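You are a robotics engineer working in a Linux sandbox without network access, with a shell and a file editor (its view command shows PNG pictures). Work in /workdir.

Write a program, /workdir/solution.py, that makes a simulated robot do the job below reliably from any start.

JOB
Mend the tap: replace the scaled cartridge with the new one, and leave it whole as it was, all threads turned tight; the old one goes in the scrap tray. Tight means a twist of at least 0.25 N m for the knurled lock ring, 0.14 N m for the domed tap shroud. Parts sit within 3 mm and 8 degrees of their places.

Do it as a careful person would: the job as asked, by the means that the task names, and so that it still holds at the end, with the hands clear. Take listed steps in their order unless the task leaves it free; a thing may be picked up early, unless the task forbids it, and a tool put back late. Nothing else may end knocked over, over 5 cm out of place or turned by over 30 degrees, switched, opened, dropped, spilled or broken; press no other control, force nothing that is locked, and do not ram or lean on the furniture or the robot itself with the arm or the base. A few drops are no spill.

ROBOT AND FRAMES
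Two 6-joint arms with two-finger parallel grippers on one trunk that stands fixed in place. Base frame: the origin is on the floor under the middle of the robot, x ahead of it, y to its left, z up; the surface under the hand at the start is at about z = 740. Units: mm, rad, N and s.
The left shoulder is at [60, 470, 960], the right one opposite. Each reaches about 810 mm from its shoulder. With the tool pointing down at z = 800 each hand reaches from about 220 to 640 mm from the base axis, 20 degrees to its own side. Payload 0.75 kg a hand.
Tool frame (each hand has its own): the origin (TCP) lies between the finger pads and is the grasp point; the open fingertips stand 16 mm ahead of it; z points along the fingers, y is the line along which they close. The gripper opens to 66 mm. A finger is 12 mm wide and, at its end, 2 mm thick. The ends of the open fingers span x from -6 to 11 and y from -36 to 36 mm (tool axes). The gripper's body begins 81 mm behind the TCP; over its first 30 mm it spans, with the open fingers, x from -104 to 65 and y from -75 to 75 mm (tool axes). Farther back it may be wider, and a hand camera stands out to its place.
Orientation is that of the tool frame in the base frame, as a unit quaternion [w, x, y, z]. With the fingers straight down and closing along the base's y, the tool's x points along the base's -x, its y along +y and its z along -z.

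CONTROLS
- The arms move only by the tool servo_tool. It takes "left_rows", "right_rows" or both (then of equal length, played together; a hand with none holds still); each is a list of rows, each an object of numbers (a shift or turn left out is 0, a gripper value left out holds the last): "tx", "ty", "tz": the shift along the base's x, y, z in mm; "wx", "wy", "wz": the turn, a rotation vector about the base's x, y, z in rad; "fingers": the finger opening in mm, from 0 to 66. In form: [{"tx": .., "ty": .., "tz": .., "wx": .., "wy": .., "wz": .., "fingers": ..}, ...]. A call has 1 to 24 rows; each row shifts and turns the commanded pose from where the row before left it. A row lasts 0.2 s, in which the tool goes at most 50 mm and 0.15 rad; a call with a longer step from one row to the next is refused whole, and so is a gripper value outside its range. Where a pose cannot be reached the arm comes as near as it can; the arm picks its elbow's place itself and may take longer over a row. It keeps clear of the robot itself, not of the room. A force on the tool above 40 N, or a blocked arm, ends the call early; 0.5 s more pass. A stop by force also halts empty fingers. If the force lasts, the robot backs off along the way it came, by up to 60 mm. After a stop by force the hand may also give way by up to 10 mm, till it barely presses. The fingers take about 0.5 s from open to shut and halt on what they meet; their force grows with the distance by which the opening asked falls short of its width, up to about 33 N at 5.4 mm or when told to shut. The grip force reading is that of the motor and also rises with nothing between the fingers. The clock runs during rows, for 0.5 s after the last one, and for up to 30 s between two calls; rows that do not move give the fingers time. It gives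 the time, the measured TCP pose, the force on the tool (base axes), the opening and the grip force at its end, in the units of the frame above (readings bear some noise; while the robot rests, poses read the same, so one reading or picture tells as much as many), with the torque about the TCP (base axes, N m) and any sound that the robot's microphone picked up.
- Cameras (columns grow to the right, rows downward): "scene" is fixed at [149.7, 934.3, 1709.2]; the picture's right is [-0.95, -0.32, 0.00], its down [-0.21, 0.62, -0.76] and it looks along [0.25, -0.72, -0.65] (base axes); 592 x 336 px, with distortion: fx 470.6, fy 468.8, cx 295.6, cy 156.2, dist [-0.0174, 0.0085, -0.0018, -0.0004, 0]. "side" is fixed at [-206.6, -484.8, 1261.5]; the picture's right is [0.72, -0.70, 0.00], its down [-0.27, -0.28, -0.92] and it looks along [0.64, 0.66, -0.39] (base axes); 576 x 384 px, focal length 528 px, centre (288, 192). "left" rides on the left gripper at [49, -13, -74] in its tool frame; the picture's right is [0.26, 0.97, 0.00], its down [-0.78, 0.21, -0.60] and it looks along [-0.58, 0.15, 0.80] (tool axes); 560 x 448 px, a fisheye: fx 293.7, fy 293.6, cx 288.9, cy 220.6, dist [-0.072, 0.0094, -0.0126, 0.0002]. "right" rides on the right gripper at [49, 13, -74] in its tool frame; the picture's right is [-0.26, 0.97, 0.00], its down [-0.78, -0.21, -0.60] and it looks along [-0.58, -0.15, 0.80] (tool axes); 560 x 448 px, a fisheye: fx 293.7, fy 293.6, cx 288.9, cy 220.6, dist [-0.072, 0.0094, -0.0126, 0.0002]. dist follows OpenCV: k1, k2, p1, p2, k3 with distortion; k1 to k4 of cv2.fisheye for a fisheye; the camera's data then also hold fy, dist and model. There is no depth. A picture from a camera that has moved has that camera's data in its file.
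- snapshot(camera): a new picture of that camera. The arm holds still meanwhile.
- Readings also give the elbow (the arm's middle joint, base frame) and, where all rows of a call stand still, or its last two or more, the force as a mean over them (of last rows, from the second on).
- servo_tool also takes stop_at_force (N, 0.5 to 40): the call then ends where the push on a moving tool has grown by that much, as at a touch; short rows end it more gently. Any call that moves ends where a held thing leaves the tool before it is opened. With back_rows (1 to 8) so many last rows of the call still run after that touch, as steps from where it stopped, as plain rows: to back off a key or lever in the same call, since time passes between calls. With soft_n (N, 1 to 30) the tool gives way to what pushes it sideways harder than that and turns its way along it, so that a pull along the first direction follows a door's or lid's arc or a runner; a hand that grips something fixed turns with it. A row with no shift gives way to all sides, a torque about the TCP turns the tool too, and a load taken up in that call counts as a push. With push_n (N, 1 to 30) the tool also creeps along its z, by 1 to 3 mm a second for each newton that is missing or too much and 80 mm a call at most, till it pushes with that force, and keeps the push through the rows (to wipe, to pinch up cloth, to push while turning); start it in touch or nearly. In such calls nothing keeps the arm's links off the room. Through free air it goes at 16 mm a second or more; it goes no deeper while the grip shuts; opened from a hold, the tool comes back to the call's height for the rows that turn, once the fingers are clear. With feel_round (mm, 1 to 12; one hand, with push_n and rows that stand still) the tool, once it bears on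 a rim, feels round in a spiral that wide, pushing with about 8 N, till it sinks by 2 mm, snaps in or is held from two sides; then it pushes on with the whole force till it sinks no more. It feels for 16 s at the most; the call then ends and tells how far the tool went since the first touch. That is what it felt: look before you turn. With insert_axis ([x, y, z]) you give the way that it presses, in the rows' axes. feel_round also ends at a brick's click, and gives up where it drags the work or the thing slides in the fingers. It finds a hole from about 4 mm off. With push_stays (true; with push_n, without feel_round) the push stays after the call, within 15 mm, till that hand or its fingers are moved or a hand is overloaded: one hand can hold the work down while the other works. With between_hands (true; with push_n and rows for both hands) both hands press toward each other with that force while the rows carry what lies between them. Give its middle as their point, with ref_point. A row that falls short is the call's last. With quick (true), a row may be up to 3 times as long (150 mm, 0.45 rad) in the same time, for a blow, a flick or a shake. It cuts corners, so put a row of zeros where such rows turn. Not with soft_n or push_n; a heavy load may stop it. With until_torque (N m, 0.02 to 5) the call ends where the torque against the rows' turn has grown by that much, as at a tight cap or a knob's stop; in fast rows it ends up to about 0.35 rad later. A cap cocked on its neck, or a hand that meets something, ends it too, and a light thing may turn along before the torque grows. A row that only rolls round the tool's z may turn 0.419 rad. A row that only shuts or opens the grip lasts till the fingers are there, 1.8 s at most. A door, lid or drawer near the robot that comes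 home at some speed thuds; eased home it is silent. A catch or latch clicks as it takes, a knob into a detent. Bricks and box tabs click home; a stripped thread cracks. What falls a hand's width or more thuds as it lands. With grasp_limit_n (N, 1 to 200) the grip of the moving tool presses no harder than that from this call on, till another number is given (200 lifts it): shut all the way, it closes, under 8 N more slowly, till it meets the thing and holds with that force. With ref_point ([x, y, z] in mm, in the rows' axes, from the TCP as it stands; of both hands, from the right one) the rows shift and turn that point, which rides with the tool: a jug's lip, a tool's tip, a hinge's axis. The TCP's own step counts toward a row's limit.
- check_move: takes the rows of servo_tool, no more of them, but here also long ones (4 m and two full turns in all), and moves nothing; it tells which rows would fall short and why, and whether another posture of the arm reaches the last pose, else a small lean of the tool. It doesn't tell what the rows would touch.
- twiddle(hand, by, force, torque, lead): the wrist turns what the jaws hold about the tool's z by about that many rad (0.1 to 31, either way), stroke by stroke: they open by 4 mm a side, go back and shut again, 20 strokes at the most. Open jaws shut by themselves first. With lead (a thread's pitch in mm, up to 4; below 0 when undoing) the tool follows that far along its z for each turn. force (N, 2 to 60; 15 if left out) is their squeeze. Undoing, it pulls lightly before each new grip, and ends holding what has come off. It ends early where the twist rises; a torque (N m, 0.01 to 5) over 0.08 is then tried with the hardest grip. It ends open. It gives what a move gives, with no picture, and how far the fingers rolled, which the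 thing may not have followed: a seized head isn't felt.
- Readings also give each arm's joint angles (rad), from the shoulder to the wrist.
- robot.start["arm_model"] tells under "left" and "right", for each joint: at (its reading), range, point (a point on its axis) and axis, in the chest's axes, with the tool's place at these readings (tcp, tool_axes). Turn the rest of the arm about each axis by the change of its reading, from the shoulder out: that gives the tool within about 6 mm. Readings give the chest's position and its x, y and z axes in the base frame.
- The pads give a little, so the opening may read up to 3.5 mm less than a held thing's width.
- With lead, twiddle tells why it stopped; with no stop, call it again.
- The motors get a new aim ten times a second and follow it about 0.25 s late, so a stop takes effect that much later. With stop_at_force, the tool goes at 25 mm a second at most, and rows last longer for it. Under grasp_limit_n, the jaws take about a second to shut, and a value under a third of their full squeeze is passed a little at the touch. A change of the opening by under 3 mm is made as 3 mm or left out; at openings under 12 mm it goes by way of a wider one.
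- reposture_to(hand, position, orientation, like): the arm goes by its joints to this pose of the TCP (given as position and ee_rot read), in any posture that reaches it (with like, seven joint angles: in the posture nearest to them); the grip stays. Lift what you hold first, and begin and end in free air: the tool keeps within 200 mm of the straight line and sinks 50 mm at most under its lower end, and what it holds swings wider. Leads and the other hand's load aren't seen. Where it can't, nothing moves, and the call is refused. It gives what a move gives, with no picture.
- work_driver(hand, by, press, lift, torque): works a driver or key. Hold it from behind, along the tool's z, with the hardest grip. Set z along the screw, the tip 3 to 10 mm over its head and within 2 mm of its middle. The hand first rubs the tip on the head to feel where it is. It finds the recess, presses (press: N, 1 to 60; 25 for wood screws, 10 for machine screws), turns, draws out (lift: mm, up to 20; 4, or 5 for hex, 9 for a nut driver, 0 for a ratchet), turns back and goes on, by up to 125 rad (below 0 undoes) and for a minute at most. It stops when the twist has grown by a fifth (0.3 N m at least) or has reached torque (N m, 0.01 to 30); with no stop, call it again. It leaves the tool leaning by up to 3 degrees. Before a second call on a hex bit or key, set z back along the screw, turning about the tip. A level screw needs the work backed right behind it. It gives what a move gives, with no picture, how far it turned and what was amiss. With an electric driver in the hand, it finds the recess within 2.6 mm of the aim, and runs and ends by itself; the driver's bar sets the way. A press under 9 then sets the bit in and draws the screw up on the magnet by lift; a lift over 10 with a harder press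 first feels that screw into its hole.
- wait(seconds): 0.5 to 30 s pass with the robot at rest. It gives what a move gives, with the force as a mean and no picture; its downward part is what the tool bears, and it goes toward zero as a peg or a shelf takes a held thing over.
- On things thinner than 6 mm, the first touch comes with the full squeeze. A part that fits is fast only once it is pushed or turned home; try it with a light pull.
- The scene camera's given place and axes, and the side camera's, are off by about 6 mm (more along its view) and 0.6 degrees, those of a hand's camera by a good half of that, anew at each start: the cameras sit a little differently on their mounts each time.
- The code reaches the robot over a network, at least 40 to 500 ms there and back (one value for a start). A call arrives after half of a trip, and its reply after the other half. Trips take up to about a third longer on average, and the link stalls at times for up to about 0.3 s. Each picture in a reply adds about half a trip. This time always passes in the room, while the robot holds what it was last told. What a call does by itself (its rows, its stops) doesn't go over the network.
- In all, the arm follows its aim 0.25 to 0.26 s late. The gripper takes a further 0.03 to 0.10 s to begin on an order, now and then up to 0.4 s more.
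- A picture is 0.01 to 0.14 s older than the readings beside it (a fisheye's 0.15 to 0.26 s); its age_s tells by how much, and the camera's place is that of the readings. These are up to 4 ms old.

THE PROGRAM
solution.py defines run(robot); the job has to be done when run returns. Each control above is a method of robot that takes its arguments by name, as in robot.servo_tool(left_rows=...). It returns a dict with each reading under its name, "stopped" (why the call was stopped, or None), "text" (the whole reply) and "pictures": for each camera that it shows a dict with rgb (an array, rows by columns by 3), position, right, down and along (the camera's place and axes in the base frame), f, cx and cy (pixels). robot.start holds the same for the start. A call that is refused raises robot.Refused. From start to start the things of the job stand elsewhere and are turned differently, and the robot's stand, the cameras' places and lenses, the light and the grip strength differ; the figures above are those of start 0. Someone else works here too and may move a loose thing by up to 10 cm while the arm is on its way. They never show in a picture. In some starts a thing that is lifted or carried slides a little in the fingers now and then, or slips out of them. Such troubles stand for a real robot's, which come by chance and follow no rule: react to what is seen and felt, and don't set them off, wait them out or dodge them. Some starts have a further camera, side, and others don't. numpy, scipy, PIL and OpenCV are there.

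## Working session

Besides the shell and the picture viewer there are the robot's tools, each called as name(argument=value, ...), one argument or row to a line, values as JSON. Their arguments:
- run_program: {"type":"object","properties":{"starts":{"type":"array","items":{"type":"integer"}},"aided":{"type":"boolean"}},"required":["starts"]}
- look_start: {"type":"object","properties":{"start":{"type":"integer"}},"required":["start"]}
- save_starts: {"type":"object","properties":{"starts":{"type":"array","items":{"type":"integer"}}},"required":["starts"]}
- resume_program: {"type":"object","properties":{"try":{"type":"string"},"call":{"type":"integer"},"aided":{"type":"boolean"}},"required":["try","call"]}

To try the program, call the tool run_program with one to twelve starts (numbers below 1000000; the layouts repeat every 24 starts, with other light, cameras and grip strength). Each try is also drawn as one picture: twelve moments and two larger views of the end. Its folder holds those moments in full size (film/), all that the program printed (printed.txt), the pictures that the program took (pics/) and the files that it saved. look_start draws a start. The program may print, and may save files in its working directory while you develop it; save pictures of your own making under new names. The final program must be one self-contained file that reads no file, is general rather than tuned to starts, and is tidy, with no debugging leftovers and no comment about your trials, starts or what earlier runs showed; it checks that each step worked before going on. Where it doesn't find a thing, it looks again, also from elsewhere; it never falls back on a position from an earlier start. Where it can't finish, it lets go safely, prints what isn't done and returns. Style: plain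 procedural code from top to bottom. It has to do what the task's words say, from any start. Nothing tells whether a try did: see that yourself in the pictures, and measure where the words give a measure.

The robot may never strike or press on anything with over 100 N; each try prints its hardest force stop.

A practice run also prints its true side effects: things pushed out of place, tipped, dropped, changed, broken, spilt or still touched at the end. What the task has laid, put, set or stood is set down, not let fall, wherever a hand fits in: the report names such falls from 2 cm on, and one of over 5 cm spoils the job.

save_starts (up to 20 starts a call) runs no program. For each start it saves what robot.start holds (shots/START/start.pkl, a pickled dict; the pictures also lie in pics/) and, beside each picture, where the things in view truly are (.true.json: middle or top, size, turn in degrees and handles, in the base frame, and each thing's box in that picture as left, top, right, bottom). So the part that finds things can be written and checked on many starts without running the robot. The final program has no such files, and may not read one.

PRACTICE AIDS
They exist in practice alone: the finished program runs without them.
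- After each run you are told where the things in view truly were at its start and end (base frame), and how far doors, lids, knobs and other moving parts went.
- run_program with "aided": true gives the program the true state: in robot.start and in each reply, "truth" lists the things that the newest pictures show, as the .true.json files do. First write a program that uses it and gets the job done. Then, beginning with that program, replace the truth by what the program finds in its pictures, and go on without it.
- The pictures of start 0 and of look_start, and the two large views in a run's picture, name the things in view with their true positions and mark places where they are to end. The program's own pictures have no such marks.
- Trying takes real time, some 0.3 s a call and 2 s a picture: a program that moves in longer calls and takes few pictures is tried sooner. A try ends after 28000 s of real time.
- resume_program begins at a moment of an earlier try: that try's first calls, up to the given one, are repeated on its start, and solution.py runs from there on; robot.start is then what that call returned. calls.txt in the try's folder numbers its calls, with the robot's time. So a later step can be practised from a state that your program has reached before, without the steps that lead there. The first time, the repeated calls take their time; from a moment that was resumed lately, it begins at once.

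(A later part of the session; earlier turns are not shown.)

```bash
cd /workdir; cat src/e_find.py src/d_room.py src/dev.py; cat tmp/finj.py tmp/fend.py
```

```text
# ---------------------------------------------------------------- keeping track of the parts
LOOKOUTS = {          # x, y and roll of the hand for pictures that cover the table
    "left": [(400, 120, 0.3), (430, 130, 2.4), (420, 250, -1.2), (400, 450, 0.0), (450, 500, 1.6), (450, 450, -2.6)],
    "right": [(400, -100, -0.3), (430, -150, -2.4), (400, -350, 0.0), (430, -350, 2.4)]}


def convincing(part, fit):
    return fit.edges > 0.28 and fit.colour > part.least_colour


def spin_spread(part):
    return 0.05 if len(part.boxes) else 1e-4


def locate(part, views, reach=12):
    """Measure anew where a resting part is. Tells whether it is still about there."""
    upright = tilt_of(part.R) < 0.01
    spread = [1.5, 1.5, 1e-3, 1e-4, 1e-4, spin_spread(part)] if upright else [1.5, 1.5, 0.7, 0.03, 0.03, 0.05]
    fit = best_fit(part, views, [(part.p + grid(reach, reach, 0), part.R)], spread)
    if convincing(part, fit):
        part.p, part.R = fit.p, fit.R
    return convincing(part, fit)


def inspect(target, distance):
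    """Pictures of a point from three sides, by the hand that gets there better. Close to its shoulder it leans in."""
    hand = min(HANDS, key=lambda hand: max(580, apart(target, S.shoulder[hand])))
    use(hand)
    set_fingers(hand, OPEN)
    lean = turn(heading(outward(hand, target) + np.pi / 2) * max(0, 260 - apart(target, S.shoulder[hand])) / 280)
    posts, views = obstacles(), []
    for roll in (-2.1, 0.0, 2.1) if SIDE[hand] * joints(hand)[5] >= 0 else (2.1, 0.0, -2.1):
        p, R = within_reach(hand, target + lean @ UP * distance, lean @ hand_axes(hand, target, roll), UP * distance)
        p[2] = max(p[2], clear_height(hand, p, R, posts))
        if np.isfinite(strain(hand, *within_reach(hand, p, R))):
            travel(hand, p, R)
            views.append(look(hand))
    return views


def fit_spin(part, views, fit):
    """Find how a cartridge is turned: its square stem tells it finely, its lug which quarter it is."""
    guesses = [([fit.p], fit.R @ about_z(spin)) for spin in np.arange(0, np.pi / 2, 0.1)]
    fit = best_fit(part, views, guesses, [0.7, 0.7, 0.7, 0.02, 0.02, 0.06], fit.R, keep=2)
    quarters = [fit.R @ about_z(k * np.pi / 2) for k in range(4)]
    fit.R = max(quarters, key=lambda R: evidence(part, views, fit.p, R, 1)[0, 0])
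    return fit


def table_edge():
    """The x at which the table begins."""
    return CHART_ORIGIN[0] + np.argmax(np.count_nonzero(S.chart[1], axis=1) > 20)


def fit_near(part, xy, reach=24):
    """Look closely how a part rests near a point; None if it does not. A picture in which it is hidden is left out."""
    views = inspect(at(xy, TABLE + 15), 95)
    if not views:
        return None
    fit = fit_resting(part, views, xy, reach + 25 * (part is LEVER), 3)
    shown = [evidence(part, [view], fit.p, fit.R, 1).sum() for view in views]
    if min(shown) < 0.5 * np.median(shown):
        views.pop(np.argmin(shown))
    fit = max(fit, fit_resting(part, views, middle_of(part, fit.p, fit.R), 9, 1.5), key=lambda fit: fit.score)
    if part in (OLD, NEW):
        fit = fit_spin(part, views, fit)
    if not convincing(part, fit) or middle_of(part, fit.p, fit.R)[0] < table_edge() - 9:
        return None
    if part in (WASHER, LIMIT) and fit.R[2, 2] < 0:
        fit.p, fit.R = fit.p + fit.R[:, 2] * part.height, fit.R @ turn([np.pi, 0, 0])
    floor = floor_under(fit.p)
    if tilt_of(fit.R) < 0.08 and abs(fit.p[2] - floor) < 3:
        fit.p, fit.R = at(middle_of(part, fit.p, fit.R), floor), about_z(bearing(fit.R[:, 0]))
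    return fit


def found_on_tap(part):
    """Look closely whether a part is on the tap, straight or caught askew, and note how."""
    views, facing = inspect(at(S.axis, part.entry + part.height), 45), about_z(S.yaw + np.pi)
    if not views:
        return False
    heights = at(S.axis, part.seat) + np.outer(np.arange(0, 908 - part.seat, 1.5), UP)
    spins = np.arange(-np.pi, np.pi, 0.1) if part is LEVER else np.arange(-0.8, 0.8, 0.1) if part in (OLD, NEW) else [0]
    straight = best_fit(part, views, [(heights, about_z(spin) @ facing) for spin in spins],
                        [0.7, 0.7, 1.2, 0.012, 0.012, spin_spread(part)], keep=2)
    places = (heights[:, None] + grid(4, 4, 0, 4)).reshape(-1, 3)
    guesses = [(places, turn(heading(angle) * tilt) @ straight.R)
               for tilt in (0.2, 0.4) for angle in np.arange(0, 6.2, np.pi / 4)]
    askew = best_fit(part, views, guesses, [1, 1, 1.5, 0.05, 0.05, spin_spread(part)])
    fit = askew if askew.edges > straight.edges + 0.05 else straight
    if convincing(part, fit):
        part.p, part.R, part.place = fit.p, fit.R, "tap"
    return convincing(part, fit)


def sightings(part, views, last):
    """The places at which pictures from above show a patch of a part's colour, the likeliest first.

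    The floor along the table's edge is left out, and so are places with no bare table beyond them: the leaflet's.
    """
    centre, half, grain = np.array([450, 100]), 700, 4
    shares = [colour_plan(views, part.colour, centre, TABLE + z, half, grain) for z in (6, 22, 40)]
    shares = [abs(share - median_filter(share, (1, 75))) for share in shares]
    score = np.max([ring_mean(share ** 2, 0, 20, grain) - ring_mean(share, 50, 70, grain) for share in shares], 0)
    cells = np.argwhere((score > 0.04) & (score == cv2.dilate(score, np.ones((13, 13)))))
    covered = np.minimum.accumulate(np.uint8(S.chart[1] == 0)[::-1])[::-1].copy()
    posts, found = obstacles(part), []
    for cell in cells:
        xy = cell * grain + centre - half
        reachable = xy[0] > table_edge() and min(apart(xy, S.shoulder[hand]) for hand in HANDS) < 740
        if reachable and not sample(covered, (xy - CHART_ORIGIN)[None, None, ::-1]).any():
            known = room(at(xy, TABLE)[None], posts) < 8 or floor_under(xy) > TABLE
            found.append((score[tuple(cell)] * (0.15 if known else 1) * np.exp(-apart(xy, last) / 500), xy))
    return [xy for _, xy in sorted(found, key=lambda sighting: -sighting[0])]


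def places_to_try(part, last):
    """Where a part may lie: at its last place, or else where one hand and then the other sights it from above."""
    if last[2] < 830 and apart(last, S.axis) > 50:
        yield last
    views, tried = [], []
    for hand in HANDS:
        use(hand)
        set_fingers(hand, OPEN)
        move(hand, at(tool(hand)[0], max(880, tool(hand)[0][2])))
        for x, y, roll in LOOKOUTS[hand]:
            travel(hand, at((x, y), 1020), hand_axes(hand, (x, y), roll))
            views.append(look(hand))
        fresh = [xy for xy in sightings(part, views, last) if all(apart(xy, other) > 15 for other in tried)][:5]
        tried += fresh
        yield from fresh


def search(part):
    """Find a part that is not where it was, on the tap or on the table. A doubtful find is the last resort."""
    last, part.place, fits = middle_of(part, part.p, part.R), "lost", []
    if apart(last, S.axis) < 50 and found_on_tap(part):
        return
    for xy in places_to_try(part, last):
        fit = fit_near(part, xy)
        fits += [fit] if fit else []
        if fit and fit.edges > part.sure_edges:
            break
    else:
        if found_on_tap(part):
            return
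    if not fits:
        raise Trouble("the %s cannot be found" % part.name)
    fit = max(fits, key=lambda fit: fit.edges)
    part.p, part.R, part.place = fit.p, fit.R, "table"


# ---------------------------------------------------------------- room to move
SPOUT = 0.87          # the spout's bearing in the tap's frame
HOME = {"left": at((330, 400), 1040), "right": at((300, -300), 1040)}


def posts_for(part):
    return np.array([(x, y, 3, z, 0) for x, y, z in part.p + part.hull @ part.R.T])


def obstacles(without=None):
    """Upright posts that stand for the things round the arms: x, y, radius, top and bottom."""
    posts = [(*S.axis, 28, 858)]
    posts += [(*S.axis + d * heading(S.yaw + SPOUT)[:2], 14, min(864, 814 + 0.36 * d)) for d in range(40, 200, 15)]
    block = product(np.linspace(-44, 44, 7), np.linspace(-54, 54, 8))
    posts += [(*S.axis + about_z(S.yaw)[:2, :2] @ point, 12, BLOCK_TOP) for point in block]
    if S.tray:
        rim = [(x, y) for x in range(-60, 61, 10) for y in range(-50, 51, 10) if abs(x) == 60 or abs(y) == 50]
        posts += [(*S.tray[0] + about_z(S.tray[1])[:2, :2] @ point, 7, TRAY_RIM) for point in rim]
    trunk = [(150, y, 32, 842, 778) for y in range(-600, 601, 20)]
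    resting = [part for part in PARTS if part is not without and part.place in ("tap", "table")]
    return np.vstack([[(*post, 0) for post in posts], trunk, *map(posts_for, resting)])


def finger_tips(opening):
    return np.array([(PAD_X + x, y * opening / 2, TIP) for x in (-6, 6) for y in (-1, 1)])


def hand_points(opening):
    """Points on the fingers, their rail, the bracket and the camera beside it, and the wrist, in the tool's frame."""
    fingers = [(PAD_X + x * (6 + 0.2 * back), side * (opening / 2 + y * (3 + 0.42 * back)), TIP - back)
               for back in range(0, 100, 12) for side in (-1, 1) for x in (-1, 1) for y in (0, 1)]
    rail = [(x, y, -75) for x in (-35, 0, 35) for y in range(-75, 76, 25)]
    bracket = [(x, y, z) for x in (-104, -80, -55) for y in (-30, 0, 30) for z in (-92, -116, -140)]
    camera = [(x, y, -60) for x in (40, 65) for y in (-25, 0, 25)]
    wrist = [circle(55, z, np.arange(8) * np.pi / 4) for z in (-130, -170, -210)]
    return np.vstack([fingers, rail, bracket, camera, *wrist])


def room(points, posts):
    """The least distance from any of these points to the posts."""
    sideways = np.hypot(points[:, :1] - posts[:, 0], points[:, 1:2] - posts[:, 1]) - posts[:, 2]
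    beyond = np.maximum(points[:, 2:] - posts[:, 3], posts[:, 4] - points[:, 2:])
    gaps = np.where((sideways > 0) & (beyond > 0), np.hypot(sideways, beyond), np.maximum(sideways, beyond))
    return gaps.min(initial=np.inf)


def awkwardness(hand, p, R, points, posts):
    """What speaks against a pose of a hand with these points; infinite without reach or room, also to draw back."""
    cost = strain(hand, p, R) if stretch(hand, p, R) < REACH - 12 else np.inf
    if np.isfinite(cost):
        body = points[points[:, 2] < -50]
        placed = p + np.vstack([points, body - UP * 25, body - UP * 50]) @ R.T
        near = posts[np.all((posts[:, :2] > placed.min(0)[:2] - 55) & (posts[:, :2] < placed.max(0)[:2] + 55), 1)]
        space = min(room(placed, near), 3 * ((p + body @ R.T)[:, 2].min() - TABLE - 6))
        cost += 0.1 * max(0, 20 - space) + strain(hand, *within_reach(hand, p + UP * 110, R)) if space > 1.5 else np.inf
    return cost


def free_spot(hands, near, radius, without):
    """The place on the bare table, in easy reach of these hands and with this much room, nearest to a point."""
    bare = cv2.morphologyEx((S.chart[1] > 0).astype(np.uint8), cv2.MORPH_CLOSE, np.ones((15, 15)))
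    margin = cv2.distanceTransform(np.pad(bare, 1), cv2.DIST_L2, 5)[1:-1, 1:-1]
    posts = obstacles(without)
    tall = posts[posts[:, 3] > 820]
    spots = [xy for xy in np.argwhere(margin[::10, ::10] > 35) * 10 + CHART_ORIGIN
             if 270 < apart(xy, S.shoulder[hands[0]]) < 570 and apart(xy, S.shoulder[hands[-1]]) < 640]
    for share in (1.0, 0.8, 0.6):
        for xy in sorted(spots, key=lambda xy: apart(xy, near)):
            if room(at(xy, TABLE)[None], posts) > share * radius and room(at(xy, TABLE)[None], tall) > share * 105:
                return at(xy, TABLE)
    raise Trouble("there is no free place on the table")


def parking_spot(part):
    return free_spot(["left"], *(((450, 560), 120) if part is LEVER else ((380, 300), 75)), part)


def staging_spot(part):
    """A free place that both hands reach."""
    return free_spot(HANDS, (350, 0), 100 if part is LEVER else 60, part)


def spots_for(part):
    """Where a part waits its turn. The old cartridge waits where the right hand can take it on to the tray."""
    return [staging_spot(part)] if part is OLD else [parking_spot(part), staging_spot(part)]


def in_tray(part):
    return lies_on(middle_of(part, part.p, part.R), *S.tray, TRAY_HALF - 12)


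def clear_height(hand, p, R, posts):
    """The least height of the TCP at which hand and load pass well over all that is or may be near this pose."""
    points, part = hand_points(width_of(hand)) @ R.T, S.load[hand]
    if part is not None:
        points = np.vstack([points, (part.held[0] + part.hull @ part.held[1].T) @ R.T - UP * 12])
    near = np.hypot(p[0] + points[:, :1] - posts[:, 0], p[1] + points[:, 1:2] - posts[:, 1]) < posts[:, 2] + 25
    return (np.maximum((near * posts[:, 3]).max(1), TABLE + NEW.height) - points[:, 2]).max() + 13


def travel(hand, p, R):
    """Go to a pose: straight up, across as high as the things on the way call for, and straight down."""
    posts, poses = obstacles(), [tool(hand), *way(hand, p, R, 28)]
    heights = np.array([max(here[2], clear_height(hand, here, axes, posts)) for here, axes in poses])
    for first, last in combinations(range(len(poses)), 2):
        slope = np.linspace(heights[first], heights[last], last + 1 - first)
        heights[first:last + 1] = np.maximum(heights[first:last + 1], slope)
    if heights[0] > poses[0][0][2] + 2:
        move(hand, at(poses[0][0], heights[0]), step=25)
    trace(hand, [(at(here, z), axes) for (here, axes), z in zip(poses[1:], heights[1:])])
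    if heights[-1] > p[2] + 2:
        move(hand, p, R, step=25)


def stow(hand):
    if apart(tool(hand)[0], HOME[hand]) > 20:
        move(hand, tool(hand)[0] + UP * max(0, 870 - tool(hand)[0][2]))
        travel(hand, HOME[hand], hand_axes(hand, HOME[hand]))


def use(hand):
    """Let one hand work, while the other waits out of its way."""
    if hand != S.working:
        stow(S.working)
        S.working = hand




# ---- development helpers
import resource, pickle, os, time, sys, builtins, traceback
np.set_printoptions(suppress=True,precision=2,linewidth=200)
LOG=[]; VIEWS=[]; DEPTH=[0]
def print(*a):
    t=' '.join(map(str,a))
    if hasattr(S,'robot'): open('full.txt','a').write(' '*DEPTH[0]+t+'\n')
    if not hasattr(S,'robot') or '!!' in t or t.startswith(('Trying','Giving','The tap','Not')): builtins.print((('#%d '%S.robot.n) if hasattr(S,'robot') else '')+t[:(200 if hasattr(S,'robot') else 2000)])
class Rec:
    def __init__(s,robot,n0=0):
        s.r=robot; s.start=robot.start; s.Refused=robot.Refused; s.n=n0; s.truth={t['name']:t for t in robot.start.get('truth',[]) or [] if 'centre' in t}; s.fresh=set()
    def __getattr__(s,n):
        def f(**k):
            r=getattr(s.r,n)(**k); s.n+=1
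            LOG.append((s.n,n,k,{a:b for a,b in r.items() if a!='pictures'}))
            x=extra(r)
            if x and ('heard' in x or 'stop' in x or 'left the' in x or 'out of reach' in x) and 'until_torque' not in k: print('   ~#%d'%s.n,x[:160])
            if r.get('truth'): s.fresh=set()
            for t in r.get('truth',[]) or []:
                if 'centre' in t: s.truth[t['name']]=t; s.fresh.add(t['name'])
            return r
        return f
def slim(v):
    d=dict(vars(v)); d.pop('rgb',None); d.pop('bare',None); d.pop('maps',None); d['picture']=dict(d['picture']); return d
def fat(d):
    v=make_view(d['picture'],d['p'],d['R']); vars(v).update(d)
    if not hasattr(S,'robot') and not os.environ.get('LEAN'): v.rgb=colours(v)
    return v
_look=look
def look(hand):
    v=_look(hand); f=sys._getframe(1); v.tag=f.f_code.co_name; names=[]
    while f: 
        if 'part' in f.f_locals and hasattr(f.f_locals['part'],'name'): names.append(f.f_locals['part'].name)
        f=f.f_back
    v.part=names[0] if names else ''; v.tag+=' '+v.part; v.i=len(VIEWS)
    v.n=S.robot.n; v.tool=tool(hand); v.truth=dict(S.robot.truth); v.parts={p.name:(p.p.copy(),p.R.copy(),p.place,getattr(p,'held',None)) for p in PARTS if hasattr(p,'p')}; VIEWS.append(slim(v)); return v
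def checkpoint(name):
    d={k:v for k,v in vars(S).items() if k not in('robot','views','ties','reading','parts')}
    d['load']={h:(p.name if p else None) for h,p in getattr(S,'load',{}).items()}; d['parts']=[{k:v for k,v in vars(p).items() if k in('p','R','place','held','gripped')} for p in PARTS]; d['truth']=dict(S.robot.truth)
    d.pop('chart')
    if not os.path.exists('base.pkl'): pickle.dump((S.chart,[]),open('base.pkl','wb'))
    pickle.dump((S.robot.n,d),open('ck_%s.pkl'%name,'wb')); print('CK',name,S.robot.n)
_finish_survey=finish_survey
def finish_survey(hand):
    _finish_survey(hand)
    if hasattr(S,'robot'): pickle.dump((S.chart,[slim(v) for v in S.views]),open('base.pkl','wb'))
def loadck(path):
    c=pickle.load(open(path,'rb')); vars(S).update(c[1]); S.ties={'left':[],'right':[]}
    S.chart,views=pickle.load(open(os.path.dirname(path)+'/base.pkl','rb'))
    for p,d in zip(PARTS,S.parts):
        for k in ('p','R','place','held','gripped'):
            if k in d: setattr(p,k,d[k])
    S.load={h:([p for p in PARTS if p.name==n][0] if n else None) for h,n in S.load.items()}
    if not isinstance(S.tray,tuple): S.tray=(S.tray,S.tray_yaw)
    S.snapped=False; S.misses=0
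    S.views=[fat(v) for v in views] if not hasattr(S,'light') else []; return c[0]
def restore(robot,path):
    S.light=1; n=loadck(path); S.robot=Rec(robot,n); S.reading=robot.start; S.robot.truth=S.truth
    if 'left_position' not in S.reading: S.reading=S.robot.wait(seconds=0.5)
def dump():
    pickle.dump(LOG,open('log.pkl','wb')); pickle.dump(VIEWS,open('views.pkl','wb')); pickle.dump(FITS,open('fits.pkl','wb'))
def show(tag,h='left'):
    r=S.reading; p,R=tool(h)
    print('%s #%d'%(tag,S.robot.n),'p',p.round(1),'tilt',np.degrees(R[:2,2]).round(1),'yaw %.1f'%np.degrees(bearing(-R[:,0])),'F',r[h+'_ft_force'],'M',r[h+'_moment'],'w',r[h+'_grip_width'],r[h+'_gripper_force'],extra(r))
def extra(r):
    return ' | '.join(l for l in r.get('text','').split('\n') if not l.startswith(('time','left_','right_','chest','left joints','right joints','truth','stops so far')))[:300]
def truth_of(part):
    """true middle (in the calibrated frame), spin bearing, tilt (deg)"""
    t=[t for t in S.robot.truth.values() if part.name in t['name']]
    if not t or t[0]['name'] not in S.robot.fresh: return None
    t=t[0]; c=np.array(t['centre'],float); yaw=np.radians(t['yaw'])
    if t['tilt']<10:
        if part in(OLD,NEW): c=c-1.5*heading(yaw-np.pi/2)
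        if part is LEVER: c=c-36*heading(yaw-np.pi/2)
    ta=min([(470,135),(520,135),(470,85)],key=lambda a:apart(a,S.axis))
    return at(S.axis,0)+about_z(S.yaw)@(c-[*ta,0]),yaw-np.pi/2+S.yaw,t['tilt']
FITS=[]; LAST=[None]
_convincing=convincing; _made_out=made_out
def made_out(fit): return convincing(sys._getframe(1).f_locals['part'],fit,lambda part,fit:_made_out(fit))
def convincing(part,fit,test=None):
    ok=(test or _convincing)(part,fit); who=sys._getframe(2 if test else 1).f_code.co_name
    if hasattr(S,'robot') and LAST[0] is not fit:
        LAST[0]=fit; m=middle_of(part,fit.p,fit.R); t=truth_of(part); cmp=''
        if t: cmp='| true d %s tilt %s'%((t[0]-m).round(1),t[2])+(' dyaw %.0f'%np.degrees(wrap(t[1]-bearing(fit.R[:,0]))) if len(part.boxes) and t[2]<10 else '')
        print('fit',who,part.name,'v%d'%(len(VIEWS)-1),'OK' if ok else 'NO','e %.2f c %.2f'%(fit.edges,fit.colour),'mid',m.round(1),'tilt %.1f'%np.degrees(tilt_of(fit.R)),'moved',(m-middle_of(part,part.p,part.R)).round(1),cmp)
        FITS.append((who,part.name,len(VIEWS)-1,ok,fit.p.copy(),fit.R.copy(),fit.edges,fit.colour,t))
    return ok
def brief(x):
    if hasattr(x,'name'): return x.name
    if hasattr(x,'lean'): return '%s lean %.2f cost %.1f'%(x.hand,x.lean,x.cost)
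    if isinstance(x,np.ndarray): return str(x.round(0)) if x.size<4 else 'R'
    if isinstance(x,(list,tuple)): return '['+' '.join(map(brief,x))+']'
    return getattr(x,'__name__',str(x))
def traced(name):
    f=globals()[name]
    def g(*a,**k):
        if not hasattr(S,'robot'): return f(*a,**k)
        print('%s(%s) #%d'%(name,', '.join(map(brief,a)),S.robot.n)); DEPTH[0]+=1
        try:
            r=f(*a,**k)
            if name in('sink',): print('->',r,'z-seat %.1f'%(a[0].p[2]-a[0].seat))
            return r
        finally: DEPTH[0]-=1
    g.__name__=name; globals()[name]=g
for _n in 'take_off scrap put_on ferry carry pick_up set_down search fit_near unscrew draw_off sink screw_on press_home free_hand'.split(): traced(_n)
_persist=persist; NSTEP=[0]
def persist(step,part):
    checkpoint('s%d'%NSTEP[0]); NSTEP[0]+=1; return _persist(step,part)
_run=run
def guarded(f):
    t=time.process_time()
    try: f()
    except Trouble as e: print('!! TROUBLE',e)
    except Exception:
        builtins.print(traceback.format_exc()[-900:])
    finally:
        print('cpu %.0f calls %d views %d mem %d'%(time.process_time()-t,S.robot.n,len(VIEWS),resource.getrusage(0).ru_maxrss/1000)); dump()
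def run(robot): guarded(lambda:_run(Rec(robot)))
STEPS=[(take_off, part) for part in [*STACK[::-1], OLD]] + [(scrap, OLD)] + [(put_on, part) for part in [NEW, *STACK]]
def resume(robot,run,k,last=13):
    restore(robot,'/workdir/runs/%s/ck_s%d.pkl'%(run,k)); NSTEP[0]=k
    def f():
        for s in STEPS[k:last]: persist(*s)
        stow(S.working)
    guarded(f)
_travel=travel; RNG=[None]; DROPS={}
def travel(hand,p,R):
    part=S.load[hand]
    if RNG[0] is None: RNG[0]=np.random.default_rng(int(abs(S.axis[0])*1000))
    here,R0=tool(hand)
    if part is not None and apart(here,p)>60 and DROPS.get(part.name,0)<2 and RNG[0].random()<0.25:
        DROPS[part.name]=DROPS.get(part.name,0)+1
        poses=way(hand,p,R,10); q,Rq=poses[int(RNG[0].uniform(0.05,1)*len(poses))]
        q=at(q,max(q[2],clear_height(hand,q,Rq,obstacles()))); _travel(hand,q,Rq); in_hand(hand)
        print('!! drop',part.name[:8],(part.p-at(S.axis,740)).round())
        r=S.robot.servo_tool(**{hand+'_rows':[{'fingers':min(66,part.gripped+8)},{},{},{},{},{}]})
        S.reading=S.robot.servo_tool(**{hand+'_rows':[{'fingers':0},{},{}]}); S.aim[hand]=S.aim[hand]
        raise Trouble('slip')
    return _travel(hand,p,R)
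_search=search
def search(part):
    _search(part); t=truth_of(part)
    if DROPS.get(part.name): print('!!  at',part.place,(middle_of(part,part.p,part.R)-at(S.axis,740)).round(),'tilt %.0f'%np.degrees(tilt_of(part.R)),t and t[2])
CASES={'044_start89':(11,13)}
def which(robot):
    best=[]
    for r in CASES:
        for n,name,k,rep in pickle.load(open('/workdir/runs/%s/log.pkl'%r,'rb')):
            if 'left_position' in rep: best.append((np.abs(np.subtract(rep['left_position']+rep['right_position'],robot.start['left_position']+robot.start['right_position'])).sum()+abs(rep['time']-robot.start['time']),r,n))
    return min(best)[1:]
def run(robot):
    r,n=which(robot); k,last=CASES[r]
    restore(robot,'/workdir/runs/%s/ck_s%d.pkl'%(r,k)); NSTEP[0]=k; S.robot.n=n
    V=[v for v in pickle.load(open('/workdir/runs/%s/views.pkl'%r,'rb')) if v['n']<=n]
    for p in PARTS: p.p,p.R,p.place,_=V[-1]['parts'][p.name]
    S.aim={h:joints(h) for h in HANDS}; S.load={h:None for h in HANDS}; S.working=V[-1]['hand']
    def f():
        search(STEPS[k][1])
        for s in STEPS[k:last] if k>1 else [(fetch,SHROUD)]: persist(*s)
        free_hand(S.working)
        stow(S.working)
    guarded(f)
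```

```bash
cd /workdir; wc -l runs/052_start101/full.txt; grep -n -i "shroud" runs/052_start101/full.txt | tail -80 | cut -c1-230
```

```text
377 runs/052_start101/full.txt
12:take_off(shroud) #75
13: unscrew(shroud) #75
14: draw_off(shroud) #123
16:  fit see_load shroud v5 OK e 0.47 c 0.30 mid [379.1 302.5 784.9] tilt 1.3 moved [ 0.7  0.2 -0.4] | true d [ 0.1 -0.1  0.1] tilt 1
17:  fit locate shroud v6 OK e 0.65 c 0.49 mid [382.8 298.1 763.6] tilt 0.0 moved [ 1.1 -0.4  0. ] | true d [ 0.4 -0.6  0.4] tilt 0
122:put_on(shroud) #653
123: take_off(shroud) #653
124: pick_up(shroud, left lean 0.00 cost 0.0) #653
125:  fit locate shroud v65 OK e 0.64 c 0.49 mid [382.8 298.1 763.6] tilt 0.0 moved [-0.  0.  0.] | true d [ 0.5 -0.6  0.4] tilt 0
126: !! drop shroud [ -3.   6. 185.]
129:search(shroud) #671
130: fit found_on_tap shroud v68 OK e 0.51 c 0.50 mid [478.4 150.3 885.8] tilt 27.2 moved [  5.7   6.  -63.4] | true d [-0.3 -0.2  0.2] tilt 28
132:put_on(shroud) #681
133: take_off(shroud) #681
134:  ferry(shroud) #681
135:   carry(shroud, [[380. 300. 740.] [350.   0. 740.]]) #681
136:    pick_up(shroud, left lean -0.35 cost 2.1) #681
137:     fit locate shroud v69 OK e 0.55 c 0.55 mid [477.8 150.2 885.8] tilt 28.3 moved [-0.6 -0.1 -0. ] | true d [ 0.3 -0.1  0.2] tilt 28
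139:     fit see_load shroud v70 OK e 0.44 c 0.20 mid [376.2 300.1 784.6] tilt 0.9 moved [-0.   0.5 -0.1] | true d [-0.  -0.7  0.4] tilt 1
140:     fit locate shroud v71 OK e 0.56 c 0.38 mid [382.4 297.2 763.6] tilt 0.0 moved [ 1.3 -0.9  0. ] | true d [-0.1  0.3  0.4] tilt 0
141: pick_up(shroud, left lean 0.00 cost 0.0) #705
142:  fit locate shroud v72 OK e 0.64 c 0.49 mid [382.3 297.2 763.6] tilt 0.0 moved [-0.  0.  0.] | true d [-0.1  0.3  0.4] tilt 0
143: !! drop shroud [-27.  45. 185.]
147:search(shroud) #734
148: fit_near(shroud, [382 276]) #756
149:  fit fit_near shroud v81 OK e 0.53 c 0.63 mid [392.2 276.8 763.9] tilt 179.5 moved [ -57.1   93.2 -184.9] | true d [ 0.1 -0.3 -0.9] tilt 180
151:put_on(shroud) #766
152: take_off(shroud) #766
153: ferry(shroud) #766
154:  carry(shroud, [[380. 300. 740.] [350.   0. 740.]]) #766
155:   pick_up(shroud, left lean -0.70 cost 1.0) #766
156:    fit locate shroud v82 OK e 0.56 c 0.58 mid [392.7 277.1 764.8] tilt 179.6 moved [0.5 0.2 0.9] | true d [-0.3 -0.5 -1.8] tilt 180
158:    fit see_load shroud v83 OK e 0.46 c 0.46 mid [382.  302.2 790.6] tilt 90.0 moved [ 1.5  2.8 -1.3] | true d [-0.8 -1.7  0.4] tilt 90
183:Trying again: something is in the way of the shroud.
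189:  fit see_load shroud v84 OK e 0.45 c 0.67 mid [314.2 370.  930.5] tilt 95.9 moved [ 0.7 -0.2  0.1] | true d [-0.4  1.1  0.5] tilt 96
205:  fit see_load shroud v85 OK e 0.32 c 0.57 mid [340.9 259.3 801.9] tilt 86.1 moved [ 0.3  0.  10.1] | true d [ 8.5 12.1  4.1] tilt 97
206:  search(shroud) #837
207:   fit_near(shroud, [340. 260. 765.]) #837
211:    fit fit_near shroud v88 OK e 0.44 c 0.69 mid [354.3 276.7 767.1] tilt 90.2 moved [14.7 17.1  2.3] | true d [ 0.1 -0.3 -0.1] tilt 90
213:search(shroud) #851
214: fit_near(shroud, [354. 277. 767.]) #851
218:  fit fit_near shroud v91 OK e 0.48 c 0.73 mid [354.4 276.7 766.7] tilt 90.7 moved [ 0.1  0.1 -0.3] | true d [-0.  -0.4  0.3] tilt 90
220:put_on(shroud) #861
221: take_off(shroud) #861
222: ferry(shroud) #861
223:  carry(shroud, [[340. 260. 740.] [350.   0. 740.]]) #861
224:   pick_up(shroud, left lean 0.80 cost 1.6) #861
225:    fit locate shroud v92 OK e 0.57 c 0.61 mid [354.2 276.3 767.1] tilt 90.1 moved [-0.1 -0.5  0.4] | true d [ 0.1  0.1 -0.1] tilt 90
230:    fit see_load shroud v93 OK e 0.49 c 0.59 mid [340.  261.5 870.5] tilt 33.8 moved [ 1.6 -0.8 -0.3] | true d [ 0.5 -0.3 -0.5] tilt 34
245:Trying again: something is in the way of the shroud.
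250:  fit see_load shroud v94 OK e 0.49 c 0.54 mid [315.8 306.7 871.5] tilt 24.3 moved [ 0.1 -0.5  0. ] | true d [-0.6 -0.6 -0.5] tilt 24
266:Trying again: something is in the way of the shroud.
271:  fit see_load shroud v95 OK e 0.50 c 0.55 mid [405.7 329.6 944.3] tilt 27.1 moved [-0.3 -0.   0.2] | true d [ 0.3  0.1 -0.3] tilt 27
287:Trying again: something is in the way of the shroud.
292:  fit see_load shroud v96 OK e 0.50 c 0.58 mid [321.6 322.1 888.4] tilt 22.5 moved [-0.  -0.2 -0.2] | true d [-0.5  0.  -0.4] tilt 22
308:Trying again: something is in the way of the shroud.
313:  fit see_load shroud v97 OK e 0.50 c 0.52 mid [383.9 404.2 886. ] tilt 13.9 moved [0.2 0.3 0.2] | true d [-0.3 -0.7  0. ] tilt 14
327:Trying again: something is in the way of the shroud.
332:  fit see_load shroud v98 OK e 0.49 c 0.55 mid [419.  407.4 900.5] tilt 24.2 moved [-0.2 -0.3  0.1] | true d [ 0.5 -0.6 -0.5] tilt 24
349:Trying again: something is in the way of the shroud.
350:Giving up: something is in the way of the shroud.
355:  fit see_load shroud v99 OK e 0.52 c 0.54 mid [ 347.3  459.6 1002. ] tilt 47.6 moved [ 0.1  0.  -0.4] | true d [0.9 0.8 0. ] tilt 47
373:While withdrawing: something is in the way of the shroud.
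375:Not done: put on the shroud.
```

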